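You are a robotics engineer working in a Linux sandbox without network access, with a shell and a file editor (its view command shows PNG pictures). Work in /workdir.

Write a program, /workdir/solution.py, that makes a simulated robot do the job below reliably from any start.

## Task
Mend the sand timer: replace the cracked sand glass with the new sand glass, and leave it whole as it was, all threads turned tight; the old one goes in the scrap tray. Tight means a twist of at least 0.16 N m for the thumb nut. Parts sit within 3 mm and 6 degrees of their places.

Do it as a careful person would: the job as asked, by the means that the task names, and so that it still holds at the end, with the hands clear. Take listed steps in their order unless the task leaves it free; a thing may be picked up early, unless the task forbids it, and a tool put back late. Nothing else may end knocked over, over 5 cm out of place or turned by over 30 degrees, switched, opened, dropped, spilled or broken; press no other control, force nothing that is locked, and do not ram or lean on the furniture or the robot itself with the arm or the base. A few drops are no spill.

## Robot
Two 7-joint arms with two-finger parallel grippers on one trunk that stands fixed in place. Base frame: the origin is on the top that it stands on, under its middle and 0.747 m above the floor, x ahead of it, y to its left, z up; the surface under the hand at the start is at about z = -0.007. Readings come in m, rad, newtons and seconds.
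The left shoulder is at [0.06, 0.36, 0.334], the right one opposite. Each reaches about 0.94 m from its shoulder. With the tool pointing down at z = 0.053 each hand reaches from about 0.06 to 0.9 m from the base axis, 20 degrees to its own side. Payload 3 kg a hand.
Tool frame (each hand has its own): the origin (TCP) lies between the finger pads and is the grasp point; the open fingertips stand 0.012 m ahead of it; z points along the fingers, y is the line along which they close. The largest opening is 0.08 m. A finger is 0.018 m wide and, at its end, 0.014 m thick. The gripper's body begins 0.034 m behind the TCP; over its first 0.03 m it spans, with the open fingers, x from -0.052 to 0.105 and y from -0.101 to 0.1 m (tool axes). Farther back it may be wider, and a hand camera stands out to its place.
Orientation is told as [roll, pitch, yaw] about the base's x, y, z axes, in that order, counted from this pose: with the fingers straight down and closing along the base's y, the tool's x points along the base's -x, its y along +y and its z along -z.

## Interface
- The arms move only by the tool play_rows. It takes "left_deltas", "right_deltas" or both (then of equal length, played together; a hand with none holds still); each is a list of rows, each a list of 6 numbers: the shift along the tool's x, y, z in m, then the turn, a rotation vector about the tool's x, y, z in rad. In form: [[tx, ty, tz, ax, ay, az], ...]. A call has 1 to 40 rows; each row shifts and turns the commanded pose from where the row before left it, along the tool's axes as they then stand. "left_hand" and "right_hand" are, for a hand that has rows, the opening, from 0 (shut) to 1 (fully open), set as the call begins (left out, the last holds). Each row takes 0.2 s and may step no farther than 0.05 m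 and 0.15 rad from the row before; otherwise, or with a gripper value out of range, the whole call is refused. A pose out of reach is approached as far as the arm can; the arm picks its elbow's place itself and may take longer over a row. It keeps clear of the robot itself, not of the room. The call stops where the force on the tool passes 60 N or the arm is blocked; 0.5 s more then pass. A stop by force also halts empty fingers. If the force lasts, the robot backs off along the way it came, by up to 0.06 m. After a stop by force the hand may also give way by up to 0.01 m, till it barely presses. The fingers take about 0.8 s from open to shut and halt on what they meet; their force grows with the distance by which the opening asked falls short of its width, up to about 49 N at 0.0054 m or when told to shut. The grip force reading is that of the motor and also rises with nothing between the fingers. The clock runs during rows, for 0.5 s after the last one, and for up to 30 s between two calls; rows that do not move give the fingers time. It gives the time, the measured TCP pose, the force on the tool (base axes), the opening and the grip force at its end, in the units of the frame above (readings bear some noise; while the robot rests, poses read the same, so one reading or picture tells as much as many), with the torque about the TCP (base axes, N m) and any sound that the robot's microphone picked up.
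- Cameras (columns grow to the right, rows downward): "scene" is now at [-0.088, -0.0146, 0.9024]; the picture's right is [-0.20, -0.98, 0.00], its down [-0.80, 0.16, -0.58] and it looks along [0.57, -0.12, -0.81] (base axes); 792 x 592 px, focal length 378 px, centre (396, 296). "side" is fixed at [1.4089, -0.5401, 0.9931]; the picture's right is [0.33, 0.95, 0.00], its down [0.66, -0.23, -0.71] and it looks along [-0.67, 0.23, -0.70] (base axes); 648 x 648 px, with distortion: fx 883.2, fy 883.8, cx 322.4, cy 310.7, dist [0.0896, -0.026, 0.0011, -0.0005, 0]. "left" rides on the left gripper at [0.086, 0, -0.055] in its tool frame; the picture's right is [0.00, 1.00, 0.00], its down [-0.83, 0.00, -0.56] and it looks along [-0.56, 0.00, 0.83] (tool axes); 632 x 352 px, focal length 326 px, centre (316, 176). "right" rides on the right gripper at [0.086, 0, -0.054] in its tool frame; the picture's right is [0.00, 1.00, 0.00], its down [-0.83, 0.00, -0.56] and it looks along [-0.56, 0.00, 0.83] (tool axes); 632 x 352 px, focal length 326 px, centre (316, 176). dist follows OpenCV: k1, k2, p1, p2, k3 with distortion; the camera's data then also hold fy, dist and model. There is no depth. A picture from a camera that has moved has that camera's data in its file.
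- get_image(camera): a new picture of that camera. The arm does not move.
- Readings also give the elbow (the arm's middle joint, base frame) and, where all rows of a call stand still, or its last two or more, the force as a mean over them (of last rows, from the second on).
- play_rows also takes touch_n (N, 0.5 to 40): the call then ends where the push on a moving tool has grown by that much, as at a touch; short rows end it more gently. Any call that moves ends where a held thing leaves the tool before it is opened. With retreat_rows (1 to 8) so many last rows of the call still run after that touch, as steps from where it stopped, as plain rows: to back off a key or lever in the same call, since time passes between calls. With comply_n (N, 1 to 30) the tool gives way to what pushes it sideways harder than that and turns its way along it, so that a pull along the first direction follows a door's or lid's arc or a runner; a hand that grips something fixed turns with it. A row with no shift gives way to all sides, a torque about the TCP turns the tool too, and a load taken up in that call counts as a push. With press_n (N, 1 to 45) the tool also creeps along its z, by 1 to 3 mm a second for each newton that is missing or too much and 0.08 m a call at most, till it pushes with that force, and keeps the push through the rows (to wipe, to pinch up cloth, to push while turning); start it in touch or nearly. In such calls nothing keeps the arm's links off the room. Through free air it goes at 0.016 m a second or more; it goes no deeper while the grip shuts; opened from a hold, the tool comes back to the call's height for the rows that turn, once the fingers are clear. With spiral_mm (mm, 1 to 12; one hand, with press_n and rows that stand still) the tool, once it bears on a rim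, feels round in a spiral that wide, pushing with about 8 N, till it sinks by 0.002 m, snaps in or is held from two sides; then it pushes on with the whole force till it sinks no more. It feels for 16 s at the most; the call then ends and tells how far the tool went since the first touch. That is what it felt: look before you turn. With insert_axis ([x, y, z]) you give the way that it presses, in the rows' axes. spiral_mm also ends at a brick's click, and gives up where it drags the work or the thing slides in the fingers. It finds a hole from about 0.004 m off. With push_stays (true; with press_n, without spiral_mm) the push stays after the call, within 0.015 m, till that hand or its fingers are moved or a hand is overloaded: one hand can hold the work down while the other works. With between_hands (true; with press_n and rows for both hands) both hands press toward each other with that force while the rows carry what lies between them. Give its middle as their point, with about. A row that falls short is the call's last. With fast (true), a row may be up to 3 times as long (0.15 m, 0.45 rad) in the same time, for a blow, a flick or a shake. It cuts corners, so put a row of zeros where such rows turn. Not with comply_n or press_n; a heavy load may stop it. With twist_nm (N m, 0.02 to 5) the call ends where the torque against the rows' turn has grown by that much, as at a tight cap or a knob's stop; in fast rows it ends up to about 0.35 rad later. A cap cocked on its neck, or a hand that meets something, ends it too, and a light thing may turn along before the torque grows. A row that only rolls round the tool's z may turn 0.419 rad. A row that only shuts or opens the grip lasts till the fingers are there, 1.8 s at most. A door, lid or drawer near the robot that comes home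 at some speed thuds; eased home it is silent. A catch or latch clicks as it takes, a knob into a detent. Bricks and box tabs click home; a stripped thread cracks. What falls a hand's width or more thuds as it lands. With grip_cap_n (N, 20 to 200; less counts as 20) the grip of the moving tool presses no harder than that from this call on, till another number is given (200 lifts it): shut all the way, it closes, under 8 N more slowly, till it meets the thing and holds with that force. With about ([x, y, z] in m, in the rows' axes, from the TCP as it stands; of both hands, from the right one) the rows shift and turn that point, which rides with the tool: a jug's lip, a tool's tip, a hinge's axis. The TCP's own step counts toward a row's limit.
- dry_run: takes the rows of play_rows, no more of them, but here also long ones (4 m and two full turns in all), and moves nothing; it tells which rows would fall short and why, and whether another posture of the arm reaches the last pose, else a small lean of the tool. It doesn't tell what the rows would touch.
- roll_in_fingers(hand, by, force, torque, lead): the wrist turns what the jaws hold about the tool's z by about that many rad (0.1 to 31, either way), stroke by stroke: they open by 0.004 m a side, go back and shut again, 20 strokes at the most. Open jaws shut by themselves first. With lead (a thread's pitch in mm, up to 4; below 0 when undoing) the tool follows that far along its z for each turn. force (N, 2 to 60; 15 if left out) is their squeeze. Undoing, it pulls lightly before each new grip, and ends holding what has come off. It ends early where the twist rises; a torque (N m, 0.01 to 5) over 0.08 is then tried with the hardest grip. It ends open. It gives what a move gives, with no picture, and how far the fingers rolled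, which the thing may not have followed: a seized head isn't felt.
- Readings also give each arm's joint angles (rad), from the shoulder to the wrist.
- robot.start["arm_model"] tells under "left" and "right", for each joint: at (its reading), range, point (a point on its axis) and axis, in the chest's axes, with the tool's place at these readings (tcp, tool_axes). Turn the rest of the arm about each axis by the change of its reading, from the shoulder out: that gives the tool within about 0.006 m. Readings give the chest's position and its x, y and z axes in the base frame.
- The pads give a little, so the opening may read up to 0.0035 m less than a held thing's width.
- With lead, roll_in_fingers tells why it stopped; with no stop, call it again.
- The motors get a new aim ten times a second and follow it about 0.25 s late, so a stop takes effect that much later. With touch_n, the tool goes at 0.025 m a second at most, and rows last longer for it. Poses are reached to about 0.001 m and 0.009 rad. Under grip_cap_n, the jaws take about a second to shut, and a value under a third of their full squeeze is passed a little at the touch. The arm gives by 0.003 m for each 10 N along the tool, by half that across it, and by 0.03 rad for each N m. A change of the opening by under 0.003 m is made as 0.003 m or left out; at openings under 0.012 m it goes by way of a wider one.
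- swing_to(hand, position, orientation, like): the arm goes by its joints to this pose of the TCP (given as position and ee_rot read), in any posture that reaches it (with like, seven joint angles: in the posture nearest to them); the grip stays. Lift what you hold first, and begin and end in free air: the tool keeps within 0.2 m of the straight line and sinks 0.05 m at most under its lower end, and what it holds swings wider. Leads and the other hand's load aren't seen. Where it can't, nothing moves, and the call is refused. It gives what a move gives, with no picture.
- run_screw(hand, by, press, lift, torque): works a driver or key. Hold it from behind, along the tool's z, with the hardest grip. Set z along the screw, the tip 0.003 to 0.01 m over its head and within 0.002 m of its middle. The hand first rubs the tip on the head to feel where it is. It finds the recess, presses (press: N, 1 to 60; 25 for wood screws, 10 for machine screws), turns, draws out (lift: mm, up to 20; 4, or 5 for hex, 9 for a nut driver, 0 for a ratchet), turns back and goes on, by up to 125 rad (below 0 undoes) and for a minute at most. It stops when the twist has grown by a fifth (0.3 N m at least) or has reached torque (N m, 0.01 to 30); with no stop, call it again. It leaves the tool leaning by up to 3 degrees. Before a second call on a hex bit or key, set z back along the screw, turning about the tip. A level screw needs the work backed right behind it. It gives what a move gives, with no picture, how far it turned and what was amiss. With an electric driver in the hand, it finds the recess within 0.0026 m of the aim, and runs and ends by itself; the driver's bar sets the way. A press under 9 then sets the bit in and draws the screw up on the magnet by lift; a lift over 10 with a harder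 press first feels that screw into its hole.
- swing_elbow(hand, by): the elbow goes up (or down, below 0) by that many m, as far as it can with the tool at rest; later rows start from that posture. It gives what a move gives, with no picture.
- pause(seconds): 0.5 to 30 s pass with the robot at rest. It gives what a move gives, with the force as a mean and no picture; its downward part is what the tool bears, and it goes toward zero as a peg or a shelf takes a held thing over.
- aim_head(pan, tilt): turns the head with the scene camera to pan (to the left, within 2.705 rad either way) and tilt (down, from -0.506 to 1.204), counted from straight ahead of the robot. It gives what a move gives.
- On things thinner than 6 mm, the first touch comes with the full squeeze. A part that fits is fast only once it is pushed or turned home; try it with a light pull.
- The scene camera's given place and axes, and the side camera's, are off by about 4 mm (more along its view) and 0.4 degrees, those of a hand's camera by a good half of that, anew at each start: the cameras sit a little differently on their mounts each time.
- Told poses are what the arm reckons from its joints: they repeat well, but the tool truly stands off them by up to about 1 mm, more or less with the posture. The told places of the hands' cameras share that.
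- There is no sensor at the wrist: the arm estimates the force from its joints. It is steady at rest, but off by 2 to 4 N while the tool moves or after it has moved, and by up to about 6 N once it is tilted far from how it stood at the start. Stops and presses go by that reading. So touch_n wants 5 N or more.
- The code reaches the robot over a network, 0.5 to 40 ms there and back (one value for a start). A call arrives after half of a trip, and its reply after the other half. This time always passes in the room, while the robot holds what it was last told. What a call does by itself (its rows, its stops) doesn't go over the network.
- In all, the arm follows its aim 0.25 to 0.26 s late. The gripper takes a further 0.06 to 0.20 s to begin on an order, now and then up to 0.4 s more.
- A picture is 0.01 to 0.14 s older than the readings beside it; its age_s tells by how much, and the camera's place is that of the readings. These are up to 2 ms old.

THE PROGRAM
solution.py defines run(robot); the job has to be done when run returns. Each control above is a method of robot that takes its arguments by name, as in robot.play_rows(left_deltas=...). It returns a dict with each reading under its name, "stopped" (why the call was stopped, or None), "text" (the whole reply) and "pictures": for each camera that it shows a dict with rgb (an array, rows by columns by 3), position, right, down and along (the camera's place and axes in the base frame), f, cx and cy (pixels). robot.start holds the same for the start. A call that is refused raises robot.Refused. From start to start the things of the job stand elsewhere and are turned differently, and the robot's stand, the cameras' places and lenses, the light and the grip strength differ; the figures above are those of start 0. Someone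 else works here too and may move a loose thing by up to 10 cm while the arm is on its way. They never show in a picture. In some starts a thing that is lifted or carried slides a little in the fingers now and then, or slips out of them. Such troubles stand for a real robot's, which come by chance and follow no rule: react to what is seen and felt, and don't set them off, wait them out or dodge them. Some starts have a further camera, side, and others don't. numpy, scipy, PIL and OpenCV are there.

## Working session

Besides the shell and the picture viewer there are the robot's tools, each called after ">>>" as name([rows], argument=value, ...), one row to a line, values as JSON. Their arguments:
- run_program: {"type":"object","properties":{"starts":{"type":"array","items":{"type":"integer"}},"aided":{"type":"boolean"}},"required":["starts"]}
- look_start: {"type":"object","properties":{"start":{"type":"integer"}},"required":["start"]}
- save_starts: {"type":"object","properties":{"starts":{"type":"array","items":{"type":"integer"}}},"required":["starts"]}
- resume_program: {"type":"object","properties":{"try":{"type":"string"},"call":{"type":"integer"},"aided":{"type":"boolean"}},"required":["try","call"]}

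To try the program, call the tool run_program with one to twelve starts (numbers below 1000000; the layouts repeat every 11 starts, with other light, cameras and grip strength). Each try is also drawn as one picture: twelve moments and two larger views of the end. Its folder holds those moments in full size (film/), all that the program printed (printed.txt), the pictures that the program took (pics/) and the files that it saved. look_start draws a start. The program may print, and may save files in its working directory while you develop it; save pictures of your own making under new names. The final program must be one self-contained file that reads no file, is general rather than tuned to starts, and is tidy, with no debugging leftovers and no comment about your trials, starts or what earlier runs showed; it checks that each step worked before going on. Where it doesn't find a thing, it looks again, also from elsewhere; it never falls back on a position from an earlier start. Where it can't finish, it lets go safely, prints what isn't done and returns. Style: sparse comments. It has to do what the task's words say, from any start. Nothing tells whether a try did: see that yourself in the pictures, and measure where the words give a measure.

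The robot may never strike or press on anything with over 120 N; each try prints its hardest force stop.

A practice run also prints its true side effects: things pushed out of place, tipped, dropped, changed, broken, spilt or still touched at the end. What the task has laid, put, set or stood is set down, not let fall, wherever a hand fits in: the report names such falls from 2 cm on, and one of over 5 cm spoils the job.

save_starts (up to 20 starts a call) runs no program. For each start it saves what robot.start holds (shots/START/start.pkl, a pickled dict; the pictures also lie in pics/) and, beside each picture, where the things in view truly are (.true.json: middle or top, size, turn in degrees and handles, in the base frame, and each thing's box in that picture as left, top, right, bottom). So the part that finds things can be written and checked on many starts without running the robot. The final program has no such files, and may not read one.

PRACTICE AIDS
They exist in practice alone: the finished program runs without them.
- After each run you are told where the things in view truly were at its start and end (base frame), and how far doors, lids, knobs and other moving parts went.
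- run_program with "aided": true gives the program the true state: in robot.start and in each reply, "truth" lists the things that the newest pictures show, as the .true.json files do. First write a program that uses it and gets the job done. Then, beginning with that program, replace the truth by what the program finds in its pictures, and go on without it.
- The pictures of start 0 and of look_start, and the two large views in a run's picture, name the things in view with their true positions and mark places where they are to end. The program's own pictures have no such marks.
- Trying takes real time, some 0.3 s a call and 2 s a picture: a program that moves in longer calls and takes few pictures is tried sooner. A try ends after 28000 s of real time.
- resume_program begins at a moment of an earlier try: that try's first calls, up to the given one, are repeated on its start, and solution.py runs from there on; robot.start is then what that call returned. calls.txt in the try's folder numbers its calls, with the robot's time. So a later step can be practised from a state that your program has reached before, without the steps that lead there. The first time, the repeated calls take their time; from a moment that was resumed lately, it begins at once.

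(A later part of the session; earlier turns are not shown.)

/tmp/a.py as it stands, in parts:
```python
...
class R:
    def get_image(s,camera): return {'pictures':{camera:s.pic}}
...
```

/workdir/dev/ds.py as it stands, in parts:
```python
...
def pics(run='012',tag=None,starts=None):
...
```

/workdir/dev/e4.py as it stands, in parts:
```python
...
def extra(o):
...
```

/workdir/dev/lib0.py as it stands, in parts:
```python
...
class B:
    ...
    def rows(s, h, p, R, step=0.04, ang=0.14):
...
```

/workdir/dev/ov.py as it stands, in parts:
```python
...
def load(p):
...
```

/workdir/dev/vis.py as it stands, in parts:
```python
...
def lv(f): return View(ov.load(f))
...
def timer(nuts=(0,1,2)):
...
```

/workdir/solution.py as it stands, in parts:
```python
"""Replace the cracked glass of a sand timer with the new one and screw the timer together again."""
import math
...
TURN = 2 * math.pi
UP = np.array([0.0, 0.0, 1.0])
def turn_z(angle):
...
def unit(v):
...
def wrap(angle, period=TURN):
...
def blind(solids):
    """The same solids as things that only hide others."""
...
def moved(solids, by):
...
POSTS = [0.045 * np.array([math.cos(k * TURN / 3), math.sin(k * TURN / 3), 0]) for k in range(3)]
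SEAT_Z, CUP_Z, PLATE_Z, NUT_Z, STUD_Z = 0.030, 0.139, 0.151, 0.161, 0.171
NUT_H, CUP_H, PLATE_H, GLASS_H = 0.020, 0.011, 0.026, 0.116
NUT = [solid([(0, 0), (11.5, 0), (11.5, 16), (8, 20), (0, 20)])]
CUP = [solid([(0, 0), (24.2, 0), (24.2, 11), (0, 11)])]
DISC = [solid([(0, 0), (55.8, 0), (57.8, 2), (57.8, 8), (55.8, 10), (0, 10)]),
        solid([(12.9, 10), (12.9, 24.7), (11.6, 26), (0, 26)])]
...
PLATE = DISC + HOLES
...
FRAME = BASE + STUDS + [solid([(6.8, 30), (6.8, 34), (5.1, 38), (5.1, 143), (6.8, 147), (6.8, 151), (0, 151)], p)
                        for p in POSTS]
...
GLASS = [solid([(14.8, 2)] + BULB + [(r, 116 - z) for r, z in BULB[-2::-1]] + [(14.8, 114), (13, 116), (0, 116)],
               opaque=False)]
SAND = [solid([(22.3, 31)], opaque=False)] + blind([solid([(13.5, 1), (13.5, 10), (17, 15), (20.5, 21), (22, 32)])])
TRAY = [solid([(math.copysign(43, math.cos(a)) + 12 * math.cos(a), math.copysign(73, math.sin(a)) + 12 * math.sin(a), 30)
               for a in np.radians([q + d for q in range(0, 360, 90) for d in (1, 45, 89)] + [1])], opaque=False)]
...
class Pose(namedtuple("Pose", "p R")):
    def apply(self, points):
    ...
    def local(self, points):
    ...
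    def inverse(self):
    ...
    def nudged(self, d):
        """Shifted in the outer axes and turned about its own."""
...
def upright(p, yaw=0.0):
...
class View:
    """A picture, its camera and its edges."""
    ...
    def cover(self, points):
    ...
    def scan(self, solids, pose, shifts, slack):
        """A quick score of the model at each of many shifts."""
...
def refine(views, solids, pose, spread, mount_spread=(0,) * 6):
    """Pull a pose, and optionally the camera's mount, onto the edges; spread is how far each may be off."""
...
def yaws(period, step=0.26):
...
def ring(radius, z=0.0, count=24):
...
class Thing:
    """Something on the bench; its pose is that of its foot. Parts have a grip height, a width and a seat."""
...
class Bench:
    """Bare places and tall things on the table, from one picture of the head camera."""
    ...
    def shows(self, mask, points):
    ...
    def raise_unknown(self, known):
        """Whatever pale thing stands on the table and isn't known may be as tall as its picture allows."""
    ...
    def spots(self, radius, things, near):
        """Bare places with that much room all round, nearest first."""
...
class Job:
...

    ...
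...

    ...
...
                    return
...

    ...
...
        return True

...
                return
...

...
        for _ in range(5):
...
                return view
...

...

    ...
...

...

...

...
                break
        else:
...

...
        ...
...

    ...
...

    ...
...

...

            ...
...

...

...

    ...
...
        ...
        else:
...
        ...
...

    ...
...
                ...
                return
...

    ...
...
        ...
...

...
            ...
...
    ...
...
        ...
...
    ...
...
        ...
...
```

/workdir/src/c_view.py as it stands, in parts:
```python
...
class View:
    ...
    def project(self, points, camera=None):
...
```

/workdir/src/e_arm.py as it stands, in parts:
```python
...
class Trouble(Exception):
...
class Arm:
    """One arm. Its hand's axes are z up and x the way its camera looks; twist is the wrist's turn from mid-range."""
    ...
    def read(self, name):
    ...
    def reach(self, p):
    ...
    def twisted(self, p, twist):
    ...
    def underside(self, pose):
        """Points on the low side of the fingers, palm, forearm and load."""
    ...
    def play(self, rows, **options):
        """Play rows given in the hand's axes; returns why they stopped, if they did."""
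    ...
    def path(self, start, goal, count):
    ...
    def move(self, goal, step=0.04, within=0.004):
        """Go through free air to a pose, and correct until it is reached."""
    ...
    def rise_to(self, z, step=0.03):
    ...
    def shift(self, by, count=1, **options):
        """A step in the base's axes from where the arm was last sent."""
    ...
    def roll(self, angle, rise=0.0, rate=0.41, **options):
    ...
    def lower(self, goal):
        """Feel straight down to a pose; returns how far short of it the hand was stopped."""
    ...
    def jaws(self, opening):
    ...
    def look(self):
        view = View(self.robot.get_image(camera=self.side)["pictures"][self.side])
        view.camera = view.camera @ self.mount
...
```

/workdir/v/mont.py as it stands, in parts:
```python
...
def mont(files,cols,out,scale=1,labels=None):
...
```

View /workdir/v/a.png

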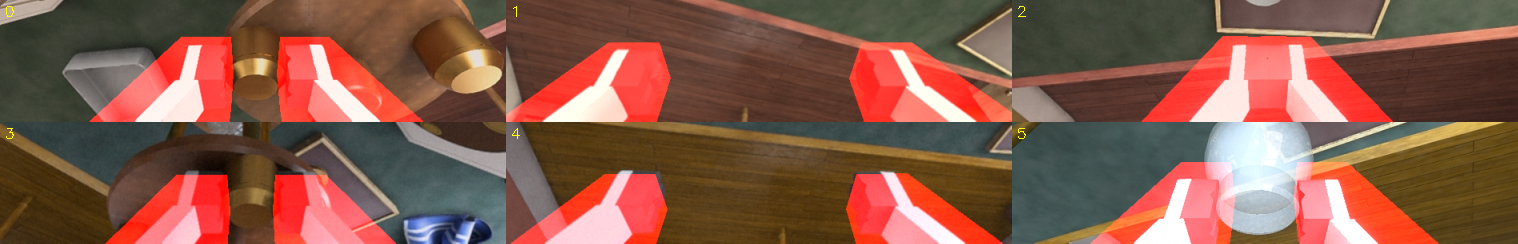

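```bash
cd /workdir && sed -i 's/\[half - 0.002, half + 0.017\], -0.014/[half - 0.001, half + 0.016], -0.014/; s/\[half - 0.002, half + 0.019\], 0.002/[half - 0.001, half + 0.017], 0.002/; s/\[half, half + 0.042\], 0.034/[half + 0.002, half + 0.036], 0.034/' src/e_arm.py && cat > src/f_job.py <<'E'


# ---------------------------------------------------------------- the job

PITCH, STROKE = 0.001, 2 * Arm.TWIST
GIVE = 1 / 2500  # metres that the hand is sent deeper for each newton of push


class Job:
    def __init__(self, robot):
        self.robot, self.readings = robot, dict(robot.start)
        self.arms = [Arm(robot, self.readings, side) for side in ("left", "right")]
        self.frame = Thing("timer", FRAME, 0.058, 0.183, 0.36, TURN / 3)
        self.tray = Thing("scrap tray", TRAY, 0.1, 0.03, 0.5, math.pi)
        self.nuts = [Thing(f"thumb nut {k + 1}", NUT, 0.012, NUT_H, 0.45, None, 0.0165, 0.023, 0.003) for k in range(3)]
        self.plate = Thing("top plate", PLATE, 0.058, PLATE_H, 0.45, TURN / 3, 0.0245, 0.0258, 0.008)
        self.cup = Thing("cup", CUP, 0.025, CUP_H, 0.45, None, 0.014, 0.0484, 0.0043)
        self.old = Thing("cracked glass", GLASS, 0.024, GLASS_H, 0.28, None, 0.118, 0.03, 0.007)
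        self.new = Thing("new glass", GLASS + SAND, 0.024, GLASS_H, 0.35, None, 0.118, 0.03, 0.007)
        for nut, post in zip(self.nuts, POSTS):
            nut.seat = post + UP * NUT_Z
        self.plate.seat, self.cup.seat = UP * PLATE_Z, UP * CUP_Z
        self.old.seat = self.new.seat = UP * SEAT_Z
        self.fitted = {part: 0.0 for part in [self.old, self.cup, self.plate] + self.nuts}
        self.bench = self.arm = None

    # -------- what stands where

    def where(self, thing):
        if thing in self.fitted:
            return self.frame.pose @ upright(thing.seat + UP * self.fitted[thing])
        return thing.pose

    def model(self, thing):
        """The solids by which a thing is known; the timer's loose-fitting parts only hide the rest."""
        if thing is not self.frame:
            return thing.solids
        solids = list(FRAME)
        for part, rise in self.fitted.items():
            if part in self.nuts:
                solids += moved(NUT, part.seat + UP * rise)
            elif part in (self.plate, self.cup):
                solids += blind(moved(part.solids, part.seat))
        return solids

    def standing(self, but=None):
        things = [self.frame, self.tray, self.plate, self.cup, self.old, self.new] + self.nuts
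        return [t for t in things if t.pose is not None and t not in self.fitted and t not in (but, self.arm.load)]

    def clearance(self, pose, but=None):
        return self.bench.clearance(self.arm.underside(pose), self.standing(but))

    def head_view(self, pan=None):
        if pan is not None:
            self.readings.update(self.robot.aim_head(pan=pan, tilt=0.95))
        return View(self.robot.get_image(camera="scene")["pictures"]["scene"])

    def survey(self):
        for arm in self.arms:
            self.retire(arm)
        whole = self.model(self.frame) + moved(DISC, self.plate.seat)
        middle = np.array([0.5, 0.0, 0.0])
        for pan in (None, 0.0, -0.5, 0.5):
            view = self.head_view(pan)
            score, pose = search(view, whole, middle, 0.6, yaws(TURN / 3, 0.5), keep=6)[0]
            if score > self.frame.sure:
                self.frame.pose, self.bench = pose, Bench(view, pose.p)
                self.tray.pose, self.new.pose = (self.spot_from_afar(view, thing) for thing in (self.tray, self.new))
                if self.tray.pose and self.new.pose:
                    self.bench.raise_unknown([self.frame, self.tray, self.new])
                    return
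        raise Trouble("the timer, the tray and the new glass aren't all to be seen")

    def spot_from_afar(self, view, thing):
        found = search(view, self.model(thing), np.array([0.5, 0, self.bench.z]), 0.6, thing.turns, keep=10)
        found = [(score, pose) for score, pose in found if score > 0.9 * thing.sure]
        if thing is self.tray:
            rim = TRAY[0].profile
            found = [(score + 0.5 * self.bench.shows(self.bench.top, pose.apply(rim * [1.4, 1.3, 0.5])).mean()
                      - 0.5 * self.bench.shows(self.bench.top, pose.apply(rim * [0.6, 0.6, 0.5])).mean(), pose)
                     for score, pose in found]
        if thing is not self.frame:
            found = [(score, pose) for score, pose in found if np.linalg.norm(pose.p - self.frame.pose.p) > 0.05]
        return max(found, key=lambda item: item[0])[1] if found else None

    def look(self):
        view = self.arm.look()
        if self.arm.load:
            for s in self.arm.load.solids:
                view.cover((view.hand @ self.arm.held).apply(
                    s.at + np.concatenate([ring(r + 0.002, z) for r, z in s.profile])))
        return view

    def recognise(self, view, thing, radius=0.008):
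        """Move a thing to where a picture shows it, if that is within radius of its last place."""
        wide = radius > 0.02
        turns = thing.turns if wide and thing.period else [thing.pose.R]
        score, pose = search(view, self.model(thing), thing.pose.p, radius, turns, keep=5 if wide else 2)[0]
        if score < thing.sure:
            return False
        yaw = thing.pose.yaw + wrap(pose.yaw - thing.pose.yaw, thing.period or TURN)
        pose = upright(np.r_[pose.p[:2], thing.pose.p[2]], yaw)
        thing.pose = refine([view], self.model(thing), pose, [0.003, 0.003, 0, 0, 0, 0.05 * bool(thing.period)])[0]
        return True

    def seek(self, thing):
        """Look for a thing from high up and from several sides, then with the head."""
        for twist in (0.0, 1.5, -1.5):
            above = self.arm.twisted(np.r_[thing.pose.p[:2], self.bench.z + 0.36], twist)
            self.travel(above @ upright([-0.09, 0, 0]) if abs(twist) < 1 else above)
            if self.recognise(self.look(), thing, 0.14):
                return
        self.retire(self.arm)
        pose = self.spot_from_afar(self.head_view(), thing)
        if pose is None:
            raise Trouble(f"the {thing.name} isn't to be seen")
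        thing.pose = upright(np.r_[pose.p[:2], thing.pose.p[2]], pose.yaw)

    def sight(self, thing, station):
        """Go to station(), a pose near the thing, until the thing is seen from there where it is thought to be."""
        for _ in range(5):
            self.travel(station())
            view, before = self.look(), thing.pose
            if not self.recognise(view, thing):
                if not self.recognise(view, thing, 0.04):
                    self.seek(thing)
            elif np.linalg.norm(thing.pose.p - before.p) < 0.006:
                return view
        raise Trouble(f"the {thing.name} can't be made out")

    def pinpoint(self, thing, view):
        """A camera is sure only across its view, so take a second picture at right angles."""
        self.arm.roll(-math.copysign(math.pi / 2, self.arm.twist(self.arm.pose)))
        spread = [0.003, 0.003, 0.001, 0, 0, 0.05 * bool(thing.period)]
        pose = refine([view, self.look()], self.model(thing), thing.pose, spread)[0]
        thing.pose = Pose(np.r_[pose.p[:2], thing.pose.p[2]], pose.R)

    # -------- getting about

    def retire(self, arm):
        arm.rise_to(max(0.4, arm.pose.p[2]))
        arm.move(arm.twisted(np.array([0.3, 0.62 * arm.sign, 0.42]), arm.sign * math.pi / 4), 0.045, 0.02)

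    def travel(self, goal):
        """Go to a pose no higher than it takes to clear everything on the way."""
        arm, start = self.arm, self.arm.pose
        height = max(start.p[2], goal.p[2])
        if np.linalg.norm((goal.p - start.p)[:2]) > 0.015 or abs(arm.twist(goal) - arm.twist(start)) > 0.1:
            way = arm.path(start, goal, 24)
            while height < self.bench.z + 0.42 and min(self.clearance(Pose(np.r_[pose.p[:2], height], pose.R))
                                                       for pose in way) < 0.01:
                height += 0.01
            arm.rise_to(height)
            arm.move(Pose(np.r_[goal.p[:2], height], goal.R), 0.035, 0.008)
        arm.move(goal, 0.03, 0.002)

    def roomiest(self, p, headings, but=None):
        """The hand's pose at p, out of several headings, with the most room and the least twist."""
        poses = [upright(p, heading) for heading in headings]
        poses = [pose for pose in poses if abs(self.arm.twist(pose)) <= Arm.TWIST + 0.05]
        return max(poses, key=lambda pose: min(self.clearance(pose, but), 0.02)
                   - 0.002 * abs(self.arm.twist(pose) - self.arm.sign * 0.4))

    def use(self, *things):
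        """Work with the arm that reaches these things best."""
        arm = min(self.arms, key=lambda a: max(a.reach(self.where(t).p) for t in things) - 0.12 * (a is self.arm))
        if arm is not self.arm:
            if self.arm:
                self.retire(self.arm)
            self.arm = arm
        if not arm.calibrated:
            self.calibrate()

    def calibrate(self):
        """Find how the hand's camera really sits, from three sides of the timer and a touch on it."""
        arm, frame = self.arm, self.frame
        solids = self.model(frame)
        for _ in range(3):
            self.seek(frame)
            self.travel(arm.twisted(frame.pose.apply(UP * 0.245), TURN / 3))
            views = [self.look()]
            for _ in range(2):
                arm.roll(-TURN / 3)
                views.append(self.look())
            turns = [frame.pose.R @ turn_z(a) for a in (-0.06, 0, 0.06)]
            found = [search(v, solids, frame.pose.p, 0.018, turns, np.arange(-5, 6) * 0.003)[0] for v in views]
            if min(score for score, _ in found) > frame.sure:
                break
        else:
            raise Trouble("the timer can't be made out")
        terms = np.concatenate([np.c_[np.eye(3), -v.camera.R] for v in views] + [np.c_[np.zeros((3, 3)), np.eye(3) / 10]])
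        x = np.linalg.lstsq(terms, np.concatenate([pose.p for _, pose in found] + [np.zeros(3)]), rcond=None)[0]
        arm.mount = upright(x[3:])
        for view in views:
            view.camera = view.camera @ arm.mount
        pose, rest = refine(views, solids, Pose(x[:3], found[0][1].R), [0.003] * 3 + [0, 0, 0.05], [0.002] * 3 + [0.005] * 3)
        table = frame.pose.p[2] if any(a.calibrated for a in self.arms) else self.feel_table(pose)
        arm.mount = arm.mount @ rest @ upright(UP @ views[0].camera.R * (table - pose.p[2]))
        frame.pose = upright(np.r_[pose.p[:2], table], pose.yaw)
        arm.calibrated = True

    def feel_table(self, timer):
        arm, knob = self.arm, PLATE_Z + PLATE_H + Arm.TIP
        arm.jaws(0.0)
        arm.move(Pose(timer.apply(UP * (knob + 0.014)), arm.pose.R), 0.02, 0.002)
        if arm.lower(upright(timer.apply(UP * (knob - 0.016)))) < 0.001:
            raise Trouble("the timer's knob isn't felt where it is seen")
        table = arm.pose.p[2] - knob
        arm.rise_to(table + knob + 0.04)
        self.bench.z = self.tray.pose.p[2] = table
        self.new.pose.p[2] = table + 0.008
        return table

    # -------- taking and setting down

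    def headings(self, part):
        """Parts in the timer are held between two posts; so is the plate, which shows two of its holes then."""
        if part in self.fitted or part is self.plate:
            return self.where(part).yaw + np.arange(3) * TURN / 3
        return np.arange(24) * TURN / 24

    def grasp(self, part):
        arm = self.arm
        arm.jaws(0.0)
        if abs(arm.read("opening") - part.width + 0.001) > 0.004:
            arm.jaws(part.opening)
            return False
        part.pose = self.where(part)
        held = arm.pose.inverse() @ part.pose
        arm.load, arm.held = part, upright(held.p * [1, 0, 1], held.yaw)
        return True

    def take(self, part):
        arm = self.arm
        landmark = self.frame if part in self.fitted else part

        def station():
            p = self.where(part).apply(UP * part.grip)
            return self.roomiest(p, self.headings(part), landmark).nudged(np.r_[UP * 0.06, 0, 0, 0])

        for _ in range(3):
            if part in self.nuts and part in self.fitted:
                return self.unscrew(part)
            arm.jaws(part.opening if part not in self.nuts else 0.035)
            view = self.sight(landmark, station)
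            hand = arm.pose
            self.pinpoint(landmark, view)
            above = upright(self.where(part).apply(UP * (part.grip + 0.06)), hand.yaw)
            arm.roll(arm.twist(hand) - arm.twist(arm.pose))
            arm.move(above, 0.02, 0.002)
            arm.move(above.nudged([0, 0, -0.042, 0, 0, 0]), 0.02, 0.0005)
            if arm.lower(above.nudged([0, 0, -0.06, 0, 0, 0])) < 0.002 and self.grasp(part):
                self.fitted.pop(part, None)
                arm.shift(UP * 0.024, 8)
                arm.shift(UP * 0.02, 2)
                return
            arm.rise_to(above.p[2])
        raise Trouble(f"the {part.name} can't be gripped")

    def gauge(self):
        """Measure how the load sits in the fingers."""
        arm, part = self.arm, self.arm.load
        view = arm.look()
        view.camera = view.hand.inverse() @ view.camera
        shifts = np.array([(x, 0, z) for x in np.arange(-12, 13) for z in np.arange(-16, 9)]) * 5e-4
        scores = view.scan(part.solids, arm.held, shifts, 2.0) - 10 * np.linalg.norm(shifts, axis=1)
        pose = Pose(arm.held.p + shifts[scores.argmax()], arm.held.R)
        pose = refine([view], part.solids, pose, [0.002, 0.0003, 0.001, 0.01, 0.01, 0.05 * bool(part.period)])[0]
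        return view.score(part.solids, pose), pose

    def set_down(self, goal, leeway):
        """Lower the load onto a pose and let go; if it is held up on the way, lift it again and say so."""
        arm = self.arm
        hand = goal @ arm.held.inverse()
        top = arm.pose.p[2]
        arm.move(Pose(np.r_[hand.p[:2], top], hand.R), 0.02, 0.001)
        arm.move(hand.nudged([0, 0, leeway + 0.004, 0, 0, 0]), 0.015, 0.0004)
        short = arm.lower(hand.nudged([0, 0, -0.004, 0, 0, 0])) - 0.004
        if short > 0.003:
            arm.rise_to(top, 0.01)
            return False
        self.let_go()
        return True

    def let_go(self):
        arm, part = self.arm, self.arm.load
        part.pose = arm.pose @ arm.held
        part.pose = upright(part.pose.p, part.pose.yaw)
        arm.load = None
        arm.jaws(part.opening)

    def park(self, part):
        arm = self.arm
        for place in self.bench.spots(part.radius + 0.035, self.standing(), self.frame.pose.p):
            place[2] = self.bench.z
            hand = self.roomiest(place + UP * part.grip, self.headings(self.cup))
            aside = hand.nudged([0, 0, 0.06, 0, 0, -math.copysign(math.pi / 2, arm.twist(hand))])
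            if 0.3 < arm.reach(place) < 0.74 and min(self.clearance(hand), self.clearance(aside)) > 0.012:
                break
        else:
            raise Trouble(f"there is no room for the {part.name}")
        self.travel(hand.nudged([0, 0, 0.045, 0, 0, 0]))
        self.gauge()
        if not self.set_down(upright(place, hand.yaw + arm.held.yaw), 0.004):
            raise Trouble(f"the {part.name} can't be set down")
        part.pose.p[2] = self.bench.z
        arm.shift(UP * 0.05, 3)

    def scrap(self, part):
        arm, tray = self.arm, self.tray
        self.sight(tray, lambda: arm.twisted(tray.pose.apply(UP * 0.26), 0.0) @ upright([-0.1, 0, 0]))
        place = tray.pose.apply(UP * 0.004)
        hand = self.roomiest(place + UP * part.grip, self.headings(self.cup), tray)
        self.travel(hand.nudged([0, 0, 0.045, 0, 0, 0]))
        self.gauge()
        if not self.set_down(upright(place, hand.yaw + arm.held.yaw), 0.004):
            raise Trouble(f"the {part.name} can't be set down")
        arm.shift(UP * 0.05, 3)

    def fit(self, part):
        """Set the glass, the cup or the plate in its place in the timer."""
        arm, frame = self.arm, self.frame

        def station():
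            p = frame.pose.apply(UP * (frame.height + 0.012 - arm.held.p[2]))
            return self.roomiest(p, frame.pose.yaw + np.arange(3) * TURN / 3, frame)

        for _ in range(4):
            view = self.sight(frame, station)
            hand = arm.pose
            self.pinpoint(frame, view)
            arm.roll(arm.twist(hand) - arm.twist(arm.pose))
            score, held = self.gauge()
            if score > part.sure:
                arm.held = held
            yaw = hand.yaw + arm.held.yaw
            if part.period:
                yaw += wrap(frame.pose.yaw - yaw, part.period)
            leeway = 0.021 if part is self.plate else 0.01
            if self.set_down(upright(frame.pose.apply(part.seat), yaw), leeway):
                self.fitted[part] = 0.0
                arm.rise_to(frame.pose.p[2] + 0.23)
                return
        raise Trouble(f"the {part.name} doesn't go into its place")

    # -------- the nuts

    def at_nut(self, nut, twist, above=0.0):
        return self.arm.twisted(self.where(nut).apply(UP * (nut.grip + above)), twist)

    def reach_nut(self, nut, twist):
        arm = self.arm
        arm.jaws(nut.opening)
        view = self.sight(self.frame, lambda: self.at_nut(nut, twist - math.copysign(math.pi / 2, twist), 0.045))
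        self.arm.roll(math.copysign(math.pi / 2, twist))
        spread = [0.003, 0.003, 0.001, 0, 0, 0.05]
        pose = refine([view, self.look()], self.model(self.frame), self.frame.pose, spread)[0]
        self.frame.pose = Pose(np.r_[pose.p[:2], self.frame.pose.p[2]], pose.R)
        arm.move(self.at_nut(nut, twist, 0.02), 0.015, 0.001)
        if arm.lower(self.at_nut(nut, twist)) > 0.002:
            raise Trouble(f"the fingers don't go round {nut.name}")

    def follow(self, nut):
        """With the open fingers round a nut, see where the timer stands now and how high the nut is on its stud."""
        view, before = self.look(), self.frame.pose
        if not self.recognise(view, self.frame, 0.003):
            stud = before @ upright(nut.seat * [1, 1, 0])
            solids = moved(self.model(self.frame), -nut.seat * [1, 1, 0])
            pose = search(view, solids, stud.p, 0.003, yaws(TURN, 0.05), keep=6)[0][1]
            self.frame.pose = upright(pose.apply(-nut.seat * [1, 1, 0]) * [1, 1, 0] + UP * before.p[2], pose.yaw)
            if not self.recognise(view, self.frame, 0.003):
                raise Trouble("the timer is lost from sight")
        pose = self.where(nut)
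        shifts = np.outer(np.arange(-8, 9) * 2.5e-4, UP)
        pose = Pose(pose.p + shifts[view.scan(NUT, pose, shifts, 1.5).argmax()], pose.R)
        pose = refine([view], NUT, pose, [1e-4, 1e-4, 0.002, 0, 0, 0])[0]
        return wrap(self.frame.pose.yaw - before.yaw), self.frame.pose.local(pose.p)[2] - NUT_Z

    def bear(self, nut, push, lean):
        """A push down and toward the middle keeps all three feet on the table, so that the timer doesn't swing."""
        return -UP * push * GIVE - lean * unit(self.frame.pose.R @ (nut.seat * [1, 1, 0]))

    def stroke(self, nut, angle, push, lean, **options):
        """Grip, turn and let go; returns the angle turned and the twist felt at its end."""
        arm = self.arm
        arm.move(self.at_nut(nut, arm.twist(arm.pose)), 0.005, 0.0004)
        start = arm.twist(arm.pose)
        arm.jaws(0.0)
        arm.shift(self.bear(nut, push, lean))
        stopped = arm.roll(angle, angle / TURN * PITCH, **options)
        felt = arm.read("ft_torque")[2]
        arm.play([np.r_[-self.bear(nut, push, lean) @ arm.pose.R, 0, 0, 0]], **{f"{arm.side}_hand": nut.opening / arm.SPAN})
        return arm.twist(arm.pose) - start, felt, stopped

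    def rewind(self, twist):
        self.arm.roll(twist - self.arm.twist(self.arm.pose))

    def unscrew(self, nut):
        arm = self.arm
        self.reach_nut(nut, -Arm.TWIST)
        self.fitted[nut] = self.follow(nut)[1]
        turned = 0.0
        while turned < 0.4:
            angle = self.stroke(nut, 0.6, 18, 0.0012, rate=0.2)[0]
            turned += angle - self.follow(nut)[0]
        while turned < 7.2 * TURN:
            angle = self.stroke(nut, Arm.TWIST - arm.twist(arm.pose), 4, 0.001)[0]
            self.fitted[nut] = min(self.fitted[nut] + angle / TURN * PITCH, 0.0065)
            self.follow(nut)
            self.rewind(-Arm.TWIST)
            turned += angle - self.follow(nut)[0]
        arm.move(self.at_nut(nut, arm.twist(arm.pose)), 0.005, 0.0004)
        if not self.grasp(nut):
            raise Trouble(f"{nut.name} can't be gripped")
        del self.fitted[nut]
        arm.shift(UP * 0.008, 4)
        self.recognise(self.look(), self.frame)
        arm.shift(UP * 0.03, 3)

    def screw_on(self, nut):
        arm, frame = self.arm, self.frame

        def station():
            return arm.twisted(frame.pose.apply(nut.seat + UP * (0.035 + nut.grip)), Arm.TWIST - math.pi / 2)

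        view = self.sight(frame, station)
        arm.roll(math.pi / 2)
        pose = refine([view, self.look()], self.model(frame), frame.pose, [0.003, 0.003, 0.001, 0, 0, 0.05])[0]
        frame.pose = Pose(np.r_[pose.p[:2], frame.pose.p[2]], pose.R)
        self.gauge()
        hand = upright(frame.pose.apply(nut.seat + UP * 0.0065), arm.pose.yaw + arm.held.yaw) @ arm.held.inverse()
        arm.move(hand.nudged([0, 0, 0.006, 0, 0, 0]), 0.01, 0.0004)
        arm.lower(hand.nudged([0, 0, -0.003, 0, 0, 0]))
        arm.shift(self.bear(nut, 2, 0.0008))
        arm.roll(-STROKE, -STROKE / TURN * PITCH, about=(arm.held.p * arm.FLIP).tolist())
        arm.load = None
        arm.play([np.r_[-self.bear(nut, 2, 0.0008) @ arm.pose.R, 0, 0, 0]], **{f"{arm.side}_hand": nut.opening / arm.SPAN})
        self.fitted[nut] = 0.0065 - STROKE / TURN * PITCH
        turned = STROKE
        while turned < 5.2 * TURN:
            self.follow(nut)
            self.rewind(Arm.TWIST)
            turned += self.follow(nut)[0]
            angle = self.stroke(nut, -STROKE, 4, 0.001)[0]
            self.fitted[nut] += angle / TURN * PITCH
            turned -= angle
        for _ in range(8):
            self.follow(nut)
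            if arm.twist(arm.pose) < -0.8:
                self.rewind(Arm.TWIST)
                self.follow(nut)
            angle, felt, stopped = self.stroke(nut, -1.5, 18, 0.0012, rate=0.2, twist_nm=0.3)
            self.fitted[nut] = max(0.0, self.fitted[nut] + angle / TURN * PITCH)
            if stopped:
                break
        self.follow(nut)
        arm.shift(UP * 0.045, 3)

    # -------- all of it

    def carry(self, part, put):
        self.take(part)
        put(part)

    def mend(self):
        self.survey()
        self.use(self.frame, self.tray)
        for part in self.nuts + [self.plate, self.cup]:
            self.carry(part, self.park)
        self.carry(self.old, self.scrap)
        self.use(self.frame, self.new)
        self.carry(self.new, self.fit)
        self.use(self.frame, self.cup, self.plate, *self.nuts)
        for part in (self.cup, self.plate):
            self.carry(part, self.fit)
        for nut in self.nuts:
            self.carry(nut, self.screw_on)
        self.retire(self.arm)


def run(robot):
    Job(robot).mend()
E
cat > dev/tail.py <<'E'


# ================= development only
import json, traceback, time, pickle
LOG = open('log.txt', 'w')
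def fm(v, k=1000, d=1): return '[' + ','.join('%.*f' % (d, x * k) for x in np.ravel(v)) + ']'
def show(x):
    if isinstance(x, Pose): return fm(x.p) + 'y%.1f' % math.degrees(x.yaw) + ('t%.1f' % math.degrees(x.tilt) if x.tilt > 0.002 else '')
    if isinstance(x, Thing): return x.name
    if isinstance(x, (float, np.floating)): return '%.4g' % x
    if isinstance(x, np.ndarray): return fm(x)
    if isinstance(x, (tuple, list)): return '(' + ' '.join(show(y) for y in x[:6]) + ')'
    if isinstance(x, View): return 'view%d' % getattr(x, 'n', 0)
    if isinstance(x, Arm): return x.side
    if callable(x): return getattr(x, '__name__', 'f')
    return str(x)[:60]
DEPTH = [0]
def log(*a): print(' ' * DEPTH[0] + ' '.join(map(str, a)), file=LOG, flush=True)
class Spy:
    def __init__(s, robot): s.r, s.start, s.Refused, s.n, s.truth, s.t, s.pics = robot, robot.start, robot.Refused, 0, None, 0, []
    def __getattr__(s, name):
        def call(**k):
            o = getattr(s.r, name)(**k); s.n += 1; s.t = o.get('time_s', s.t)
            s.truth = o.get('truth', s.truth)
            if name == 'play_rows':
                h = 'left' if 'left_deltas' in k else 'right'; rows = np.array(k[h + '_deltas'])
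                ex = {a: b for a, b in k.items() if 'deltas' not in a}
                L = [l for l in o['text'].split('\n') if not l.startswith(('right', 'chest', 'head', 'left', 'time', 'stops so'))]
                log('.', s.n, 't%.0f' % s.t, h[0], len(rows), fm(rows[:, :3].sum(0)), '%.2f' % rows[:, 5].sum(), *['%s=%s' % (a[-5:], show(b)) for a, b in ex.items()], '> p', fm(o[h + '_position']), fm(o[h + '_ee_rot'], 57.3), 'F', fm(o[h + '_ft_force'], 1), 'T', fm(o[h + '_ft_torque'], 1, 2), 'o%.1f' % (o[h + '_opening'] * 1000), 'g%.0f' % o[h + '_gripper_force'], *[l[:110] for l in L])
            else:
                s.pics.append(dict(n=s.n, name=name, truth=s.truth))
                log('.', s.n, name, *k.values(), ' '.join('%s%sy%g%s' % (t['name'][:5], fm(t['centre'], d=0), t['yaw'], 't%g' % t['tilt'] if t.get('tilt') else '') for t in s.truth or [] if 'centre' in t and t['name'][:7] not in ('timer l', 'scrap t')))
            return o
        return call
def trace(cls, name, pre=False, extra=None):
    f = getattr(cls, name)
    def g(self, *a, **k):
        if pre: log('>', name, *map(show, a))
        DEPTH[0] += pre
        try: r = f(self, *a, **k)
        finally: DEPTH[0] -= pre
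        if not pre or r is not None: log('=', name, *map(show, a), '->', show(r), extra(self, *a) if extra else '')
        return r
    setattr(cls, name, g)
for name in 'survey calibrate seek take park scrap fit unscrew screw_on tighten recover set_upright find_fallen check'.split():
    if hasattr(Job, name): trace(Job, name, True)
LAST = [0, 0]
_search = search
def search(*a, **k):
    r = _search(*a, **k); LAST[:] = r[0] if r else (0, 0); return r
trace(Job, 'recognise', extra=lambda s, v, t, *a: 's%.2f %s' % (LAST[0], show(t.pose)))
trace(Job, 'pinpoint', extra=lambda s, t, *a: show(t.pose))
trace(Job, 'gauge', extra=lambda s, *a: 'was ' + show(s.arm.held))
trace(Job, 'follow', extra=lambda s, n, *a: 'rise %.2f nut %s' % (s.fitted[n] * 1000, show(s.where(n))))
for name in 'feel_table stroke spot_from_afar set_down grasp'.split():
    if hasattr(Job, name): trace(Job, name)
trace(Arm, 'lower')
def run(robot):
    spy = Spy(robot); job = Job(spy); t0 = time.time()
    try:
        main(job)
        print('done', spy.n, 'calls', spy.t, 's')
    except Exception as e:
        log(traceback.format_exc()); print('FAILED', spy.n, spy.t, repr(e)[:200], traceback.format_exc().strip().split('\n')[-4].strip()[-60:])
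    log('mounts', *[fm(a.mount.p) + fm(Rotation.from_matrix(a.mount.R).as_rotvec(), 57.3, 2) for a in job.arms], 'real', time.time() - t0)
    json.dump(spy.pics, open('pics.json', 'w'))
    json.dump({a.side: [a.mount.p.tolist(), a.mount.R.tolist()] for a in job.arms}, open('mounts.json', 'w'))
def main(job): job.mend()
E
cat > mk.sh <<'E'
#!/bin/bash
cd /workdir; cat src/[a-z]_*.py "$@" > solution.py; python -m py_compile solution.py && wc -l solution.py
E
chmod +x mk.sh; cat > /tmp/m.py <<'E'
def main(job):
    job.survey(); job.use(job.frame, job.tray)
    job.carry(job.nuts[0], job.park); job.carry(job.nuts[0], job.screw_on)
E
./mk.sh dev/tail.py /tmp/m.py
```

```text
1113 solution.py
```

>>> run_program(starts=[0,3], aided=true)

```text
start 0: the program ran to its end; ended at 17 s after 4 calls; force stops 0; side effects: none; picture: runs/013_start0/film.png
truly, at the start (base frame, m): timer frame middle [0.501, -0.275, 0.078], turned 107.0 degrees; new sand glass middle [0.351, 0.007, 0.059], turned 42.0 degrees; top plate middle [0.501, -0.275, 0.157], turned 107.0 degrees; thumb nut middle [0.458, -0.288, 0.164], turned 107.0 degrees; thumb nut middle [0.534, -0.306, 0.164], turned 107.0 degrees; thumb nut middle [0.511, -0.232, 0.164], turned 107.0 degrees; cracked sand glass middle [0.501, -0.275, 0.081], turned 107.0 degrees; scrap tray top [0.726, -0.397, -0.003], turned 141.0 degrees; timer leaflet middle [0.331, -0.377, 0.126], turned 131.0 degrees
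truly, at the end (base frame, m): timer frame middle [0.501, -0.275, 0.078], turned 107.0 degrees; new sand glass middle [0.351, 0.007, 0.059], turned 42.0 degrees; top plate middle [0.501, -0.275, 0.157], turned 107.0 degrees; thumb nut middle [0.458, -0.288, 0.164], turned 107.0 degrees; thumb nut middle [0.534, -0.306, 0.164], turned 107.0 degrees; thumb nut middle [0.511, -0.232, 0.164], turned 107.0 degrees; cracked sand glass middle [0.501, -0.275, 0.081], turned 107.0 degrees; scrap tray top [0.726, -0.397, -0.003], turned 141.0 degrees; timer leaflet middle [0.331, -0.377, 0.126], turned 131.0 degrees
FAILED 4 16.6 Trouble('the right arm was stopped: stopped in row 14 (right hand): the arm was blocked; the commanded pose is now the measured one') ~~~~~^^^^^^^^^^^^^^^^^^^^^^^^^^^^^^^^^^^^^^^^^^^^^^^^^^^^^^^

start 3: the program ran to its end; ended at 9 s after 5 calls; force stops 0; side effects: none; picture: runs/013_start3/film.png
truly, at the start (base frame, m): timer frame middle [0.544, 0.058, 0.081], turned 61.0 degrees; new sand glass middle [0.501, 0.269, 0.062], turned -107.0 degrees; top plate middle [0.544, 0.058, 0.16], turned 61.0 degrees; thumb nut middle [0.504, 0.079, 0.167], turned 61.0 degrees; thumb nut middle [0.545, 0.013, 0.167], turned 61.0 degrees; thumb nut middle [0.582, 0.081, 0.167], turned 61.0 degrees; cracked sand glass middle [0.544, 0.058, 0.084], turned 61.0 degrees; scrap tray top [0.497, -0.222, 0.0], turned 103.0 degrees; scrap tray middle [0.497, -0.222, 0.011], turned 103.0 degrees; spares board middle [0.509, 0.312, 0.003], turned 89.0 degrees
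truly, at the end (base frame, m): timer frame middle [0.544, 0.058, 0.081], turned 61.0 degrees; new sand glass middle [0.501, 0.269, 0.062], turned -107.0 degrees; top plate middle [0.544, 0.058, 0.16], turned 61.0 degrees; thumb nut middle [0.504, 0.079, 0.167], turned 61.0 degrees; thumb nut middle [0.545, 0.013, 0.167], turned 61.0 degrees; thumb nut middle [0.582, 0.081, 0.167], turned 61.0 degrees; cracked sand glass middle [0.544, 0.058, 0.084], turned 61.0 degrees; scrap tray top [0.497, -0.222, 0.0], turned 103.0 degrees; polishing cloth middle [0.352, 0.603, 0.023], its own corners [[0.367, 0.587, -0.003], [0.336, 0.697, 0.004], [0.325, 0.545, 0.049], [0.323, 0.487, -0.003]], 19% lying open
FAILED 5 8.5 KeyError('yaw') File "solution.py", line 1074, in <genexpr>
```

```bash
cd /workdir && cut -c1-260 runs/013_start0/log.txt | head -8; cut -c1-260 runs/013_start3/log.txt | head -6; grep -h -E " go " runs/012_start0/log.txt | head -3 | cut -c1-200;  grep -h -E " go " runs/012_start0/log.txt | sed -n 7,12p | cut -c1-200; python - <<'E'
import pickle
for s in range(11):
    d=pickle.load(open(f'/workdir/shots/{s}/start.pkl','rb')); print(s,d['left_position'],d['right_position'],d['left_ee_rot'],d['right_ee_rot'])
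print(d['arm_model']['right'])
E
```

```text
> survey
 . 1 t4 l 17 [117.1,648.6,-10.7] -0.83 > p [299.8,620.4,419.9] [-0.1,-0.2,47.1] F [0.4,0.7,-0.7] T [-0.04,0.04,0.07] o80.0 g0
 . 2 t6 r 8 [55.8,-196.3,-17.2] 0.83 > p [299.1,-620.4,419.9] [0.0,0.2,-47.3] F [1.3,0.4,1.7] T [0.17,0.35,-0.19] o80.0 g0
 . 3 get_image scene timer[501,-275,78]y107 new s[351,7,59]y42 top p[501,-275,157]y107 thumb[458,-288,164]y107 thumb[534,-306,164]y107 thumb[511,-232,164]y107 crack[501,-275,81]y107
 = spot_from_afar view0 scrap tray -> [722.0,-402.8,2.0]y141.2 
 = spot_from_afar view0 new glass -> [359.1,-1.9,0.4]y-0.0 
> calibrate
 > seek timer
> survey
 . 1 t1 l 2 [0.0,0.0,-21.7] 0.00 > p [563.2,236.3,400.2] [0.0,0.0,0.0] F [-1.9,-0.6,-1.2] T [-0.04,-0.17,0.14] o80.0 g0
 . 2 t4 l 12 [132.2,432.7,-19.8] -0.83 > p [299.5,620.1,420.0] [0.2,-0.1,47.3] F [-0.8,-2.4,1.0] T [0.02,-0.20,-0.12] o80.0 g0
 . 3 t5 r 3 [0.0,0.0,-49.3] 0.00 > p [598.1,-210.8,400.0] [0.0,0.0,0.0] F [-1.5,-2.1,-0.5] T [0.15,-0.13,0.02] o80.0 g0
 . 4 t8 r 13 [163.3,-464.6,-20.0] 0.83 > p [300.3,-620.7,420.1] [0.1,-0.1,-47.2] F [-0.4,-0.2,0.1] T [0.04,0.00,0.01] o80.0 g0
Traceback (most recent call last):
1 go 1.3 p [0.5755,-0.0011,0.4199] e [-0.2,0.2,-0.1] [0,0,0] F [0.4,1.4,-0.2] T [-0.16,0.04,-0.07] 0.08 0.0
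2 go 6.0 p [0.3014,0.6203,0.4195] e [1.4,0.3,-0.5] [-0.003,-0.002,0.82] F [1.6,1.1,1.2] T [-0.24,0.17,0.14] 0.08 0.2
3 go 8.2 p [0.5007,-0.2755,0.3599] e [-0.3,-0.5,-0.1] [-0.002,-0.002,0.187] F [0.1,0.3,0.1] T [-0.03,0.1,-0.1] 0.08 0.1
25 go 26.5 p [0.7259,-0.3964,0.4207] e [-0.1,0.6,0.7] [-0.003,0,-0.05] F [1.6,0.4,0.1] T [-0.05,0.11,-0.05] 0.08 0.1
26 go 30.4 p [0.3011,-0.6201,0.42] e [1.1,-0.1,-0] [-0.002,-0.003,-0.824] F [1.1,-0.2,-0.2] T [0.2,0.27,-0.13] 0.08 0.0
28 go 35.0 p [0.3513,0.0082,0.3301] e [0.3,1.2,0.1] [0.002,0,-0.882] F [0.7,-1.9,0.1] T [0.17,0.11,0.06] 0.08 0.0
30 go 36.1 p [0.3516,0.0088,0.2134] e [0.6,1.8,0.4] [0.002,0.002,-0.882] F [-0.1,-0.5,0.3] T [0.12,-0.03,0.17] 0.0439 0.0
35 go 40.1 p [0.3521,0.0079,0.1528] e [1.1,0.9,-0.2] [0,0.002,-0.885] F [1.1,0.6,1.9] T [-0.1,0.11,0.17] 0.0439 0.0
0 [0.5757, -0.0013, 0.4093] [0.4225, -0.4498, 0.4028] [0.0, 0.0, 0.0] [0.0, 0.0, 0.002]
1 [0.55, -0.0342, 0.3791] [0.6944, -0.3597, 0.3794] [0.0, 0.0, 0.0] [0.0, 0.0, 0.0]
2 [0.5281, 0.296, 0.433] [0.5469, -0.2235, 0.3383] [0.0, 0.0, -0.001] [0.002, 0.0, 0.002]
3 [0.5632, 0.2363, 0.3783] [0.5986, -0.2106, 0.3508] [0.0, 0.0, 0.0] [0.0, 0.0, 0.002]
4 [0.5724, 0.2013, 0.3685] [0.4886, -0.2112, 0.3368] [0.0, 0.0, 0.0] [-0.002, 0.0, -0.002]
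5 [0.4842, -0.0235, 0.4136] [0.4843, -0.4571, 0.4149] [0.0, 0.0, 0.0] [0.0, 0.002, 0.002]
6 [0.5341, 0.0875, 0.3359] [0.4232, -0.2975, 0.3713] [0.0, 0.0, 0.0] [0.002, 0.0, -0.002]
7 [0.5434, 0.4029, 0.3664] [0.4923, -0.1472, 0.4237] [0.0, 0.002, 0.003] [0.0, 0.0, 0.0]
8 [0.6034, 0.0019, 0.4258] [0.4419, -0.4392, 0.3765] [0.0, 0.0, 0.0] [0.0, 0.0, -0.002]
9 [0.6576, 0.1729, 0.4086] [0.5458, -0.3388, 0.4054] [0.0, 0.0, 0.0] [0.0, 0.002, -0.002]
10 [0.4972, 0.2055, 0.3938] [0.5665, -0.1833, 0.3694] [-0.002, -0.002, 0.002] [0.0, 0.0, 0.0]
{'at': [0.23632, -0.06021, 0.09687, 2.04221, 0.00681, 1.1589, 0.33074], 'range': [[-2.86234, 2.86234], [-1.72788, 1.72788], [-2.86234, 2.86234], [0.10472, 3.03687], [-2.86234, 2.86234], [-0.57596, 3.12414], [-3.64774, 2.07694]], 'point': [[0.06, -0.36, 0.0], [0.06, -0.36, 0.0], [0.0415, -0.3645, 0.3155], [0.1193, -0.3375, 0.3204], [0.4833, -0.2121, 0.2424], [0.4833, -0.2121, 0.2424], [0.5665, -0.1835, 0.1355]], 'axis': [[0.0, 0.0, 1.0], [-0.2342, 0.9722, 0.0], [-0.0586, -0.0141, 0.9982], [-0.3269, 0.945, -0.0058], [0.8669, 0.2974, -0.3999], [-0.3243, 0.946, 0.0005], [0.0002, 0.0006, -1.0]], 'slides': [False, False, False, False, False, False, False], 'tcp': [0.5665, -0.1834, 0.0355], 'tool_axes': [[-1.0, 0.0005, -0.0002], [0.0005, 1.0, 0.0006], [0.0002, 0.0006, -1.0]]}
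```

View /workdir/runs/013_start0/film.png

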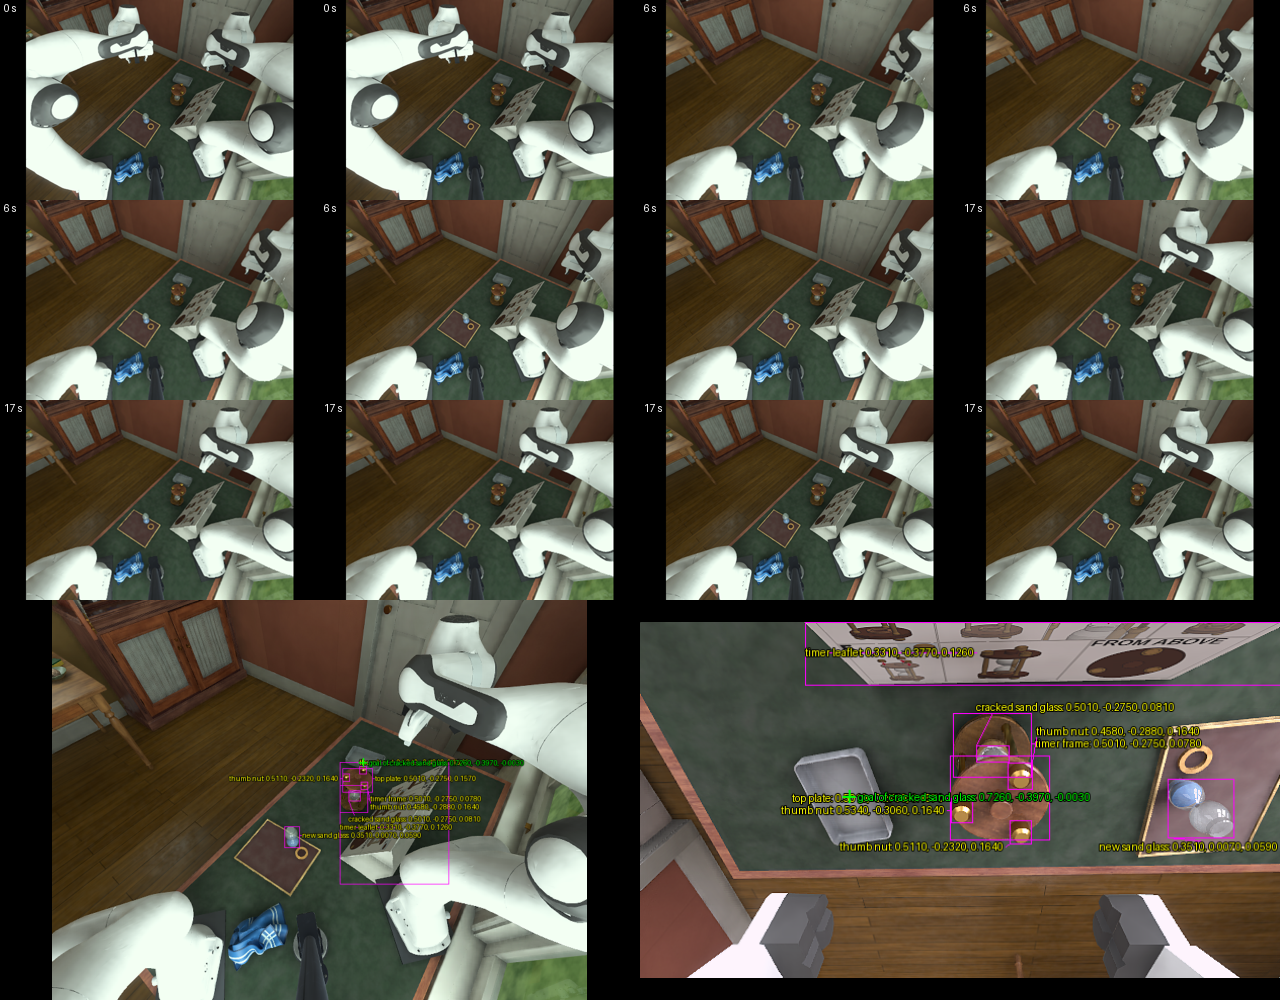

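```bash
cd /workdir && sed -n 9,10p runs/013_start0/log.txt | cut -c1-360; tail -2 runs/013_start0/calls.txt | cut -c1-700; cat runs/013_start0/printed.txt | cut -c1-300 | head
```

```text
  . 4 t17 r 15 [-134.7,228.5,-0.1] -1.79 > p [425.3,-396.5,421.2] [-0.3,0.3,40.3] F [0.5,-0.1,0.1] T [0.09,0.05,-0.19] o80.0 g0 the right forearm leant on something, up to 20 N stopped in row 14 (right hand): the arm was blocked; the commanded pose is now the measured one
Traceback (most recent call last):
3 6.2 s get_image
4 16.6 s play_rows
FAILED 4 16.6 Trouble('the right arm was stopped: stopped in row 14 (right hand): the arm was blocked; the commanded pose is now the measured one') ~~~~~^^^^^^^^^^^^^^^^^^^^^^^^^^^^^^^^^^^^^^^^^^^^^^^^^^^^^^^
```

```bash
cd /workdir && cat > /tmp/a.py <<'E'
exec(open('/workdir/dev/vis.py').read())
ims=[]
for s in (0,1,5,8,4,7):
    v=lv(f'shots/{s}/pics/000_scene.png')
    xs,ys=np.meshgrid(np.arange(1.1,-0.5,-0.004),np.arange(0.9,-1.1,-0.004),indexing='ij')
    u=v.project(np.stack([xs,ys,0*xs-0.005],-1)).astype(np.float32)
    im=cv2.remap(v.rgb[:,:,::-1],u[...,0],u[...,1],cv2.INTER_LINEAR)
    px=lambda x,y:(int((0.9-y)/0.004),int((1.1-x)/0.004))
    for x in np.arange(-0.4,1.1,0.2):
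        for y in np.arange(-1,0.9,0.2): cv2.circle(im,px(x,y),1,(0,255,255),-1)
    for p in((0.06,0.36),(0.06,-0.36),(0,0)): cv2.circle(im,px(*p),4,(0,0,255),-1)
    cv2.circle(im,px(0.3,-0.62),4,(255,0,255),-1); cv2.circle(im,px(0.51,-0.57),4,(255,255,0),-1)
    ims.append(im)
mont(ims,3,'v/a.png',1,['0','1','5','8','4','7'])
for s in range(11):
    d=pickle.load(open(f'/workdir/shots/{s}/start.pkl','rb')); print(s,d['right_elbow'],d['left_elbow'])
E
python /tmp/a.py
```

```text
0 [-0.0461, -0.346, 0.6429] [0.184, 0.277, 0.625]
1 [0.2151, -0.361, 0.6212] [0.1801, 0.2689, 0.624]
2 [0.099, -0.346, 0.658] [0.0522, 0.3601, 0.6611]
3 [0.1461, -0.337, 0.6481] [0.102, 0.346, 0.658]
4 [0.0468, -0.3502, 0.66] [0.1208, 0.339, 0.6541]
5 [0.017, -0.354, 0.6582] [0.1291, 0.2989, 0.6471]
6 [-0.048, -0.3632, 0.642] [0.1299, 0.3199, 0.65]
7 [0.057, -0.349, 0.66] [0.0749, 0.3601, 0.6601]
8 [-0.024, -0.3459, 0.6489] [0.203, 0.2681, 0.6131]
9 [0.069, -0.3609, 0.661] [0.2, 0.32, 0.6261]
10 [0.1189, -0.3381, 0.654] [0.042, 0.3479, 0.6599]
```

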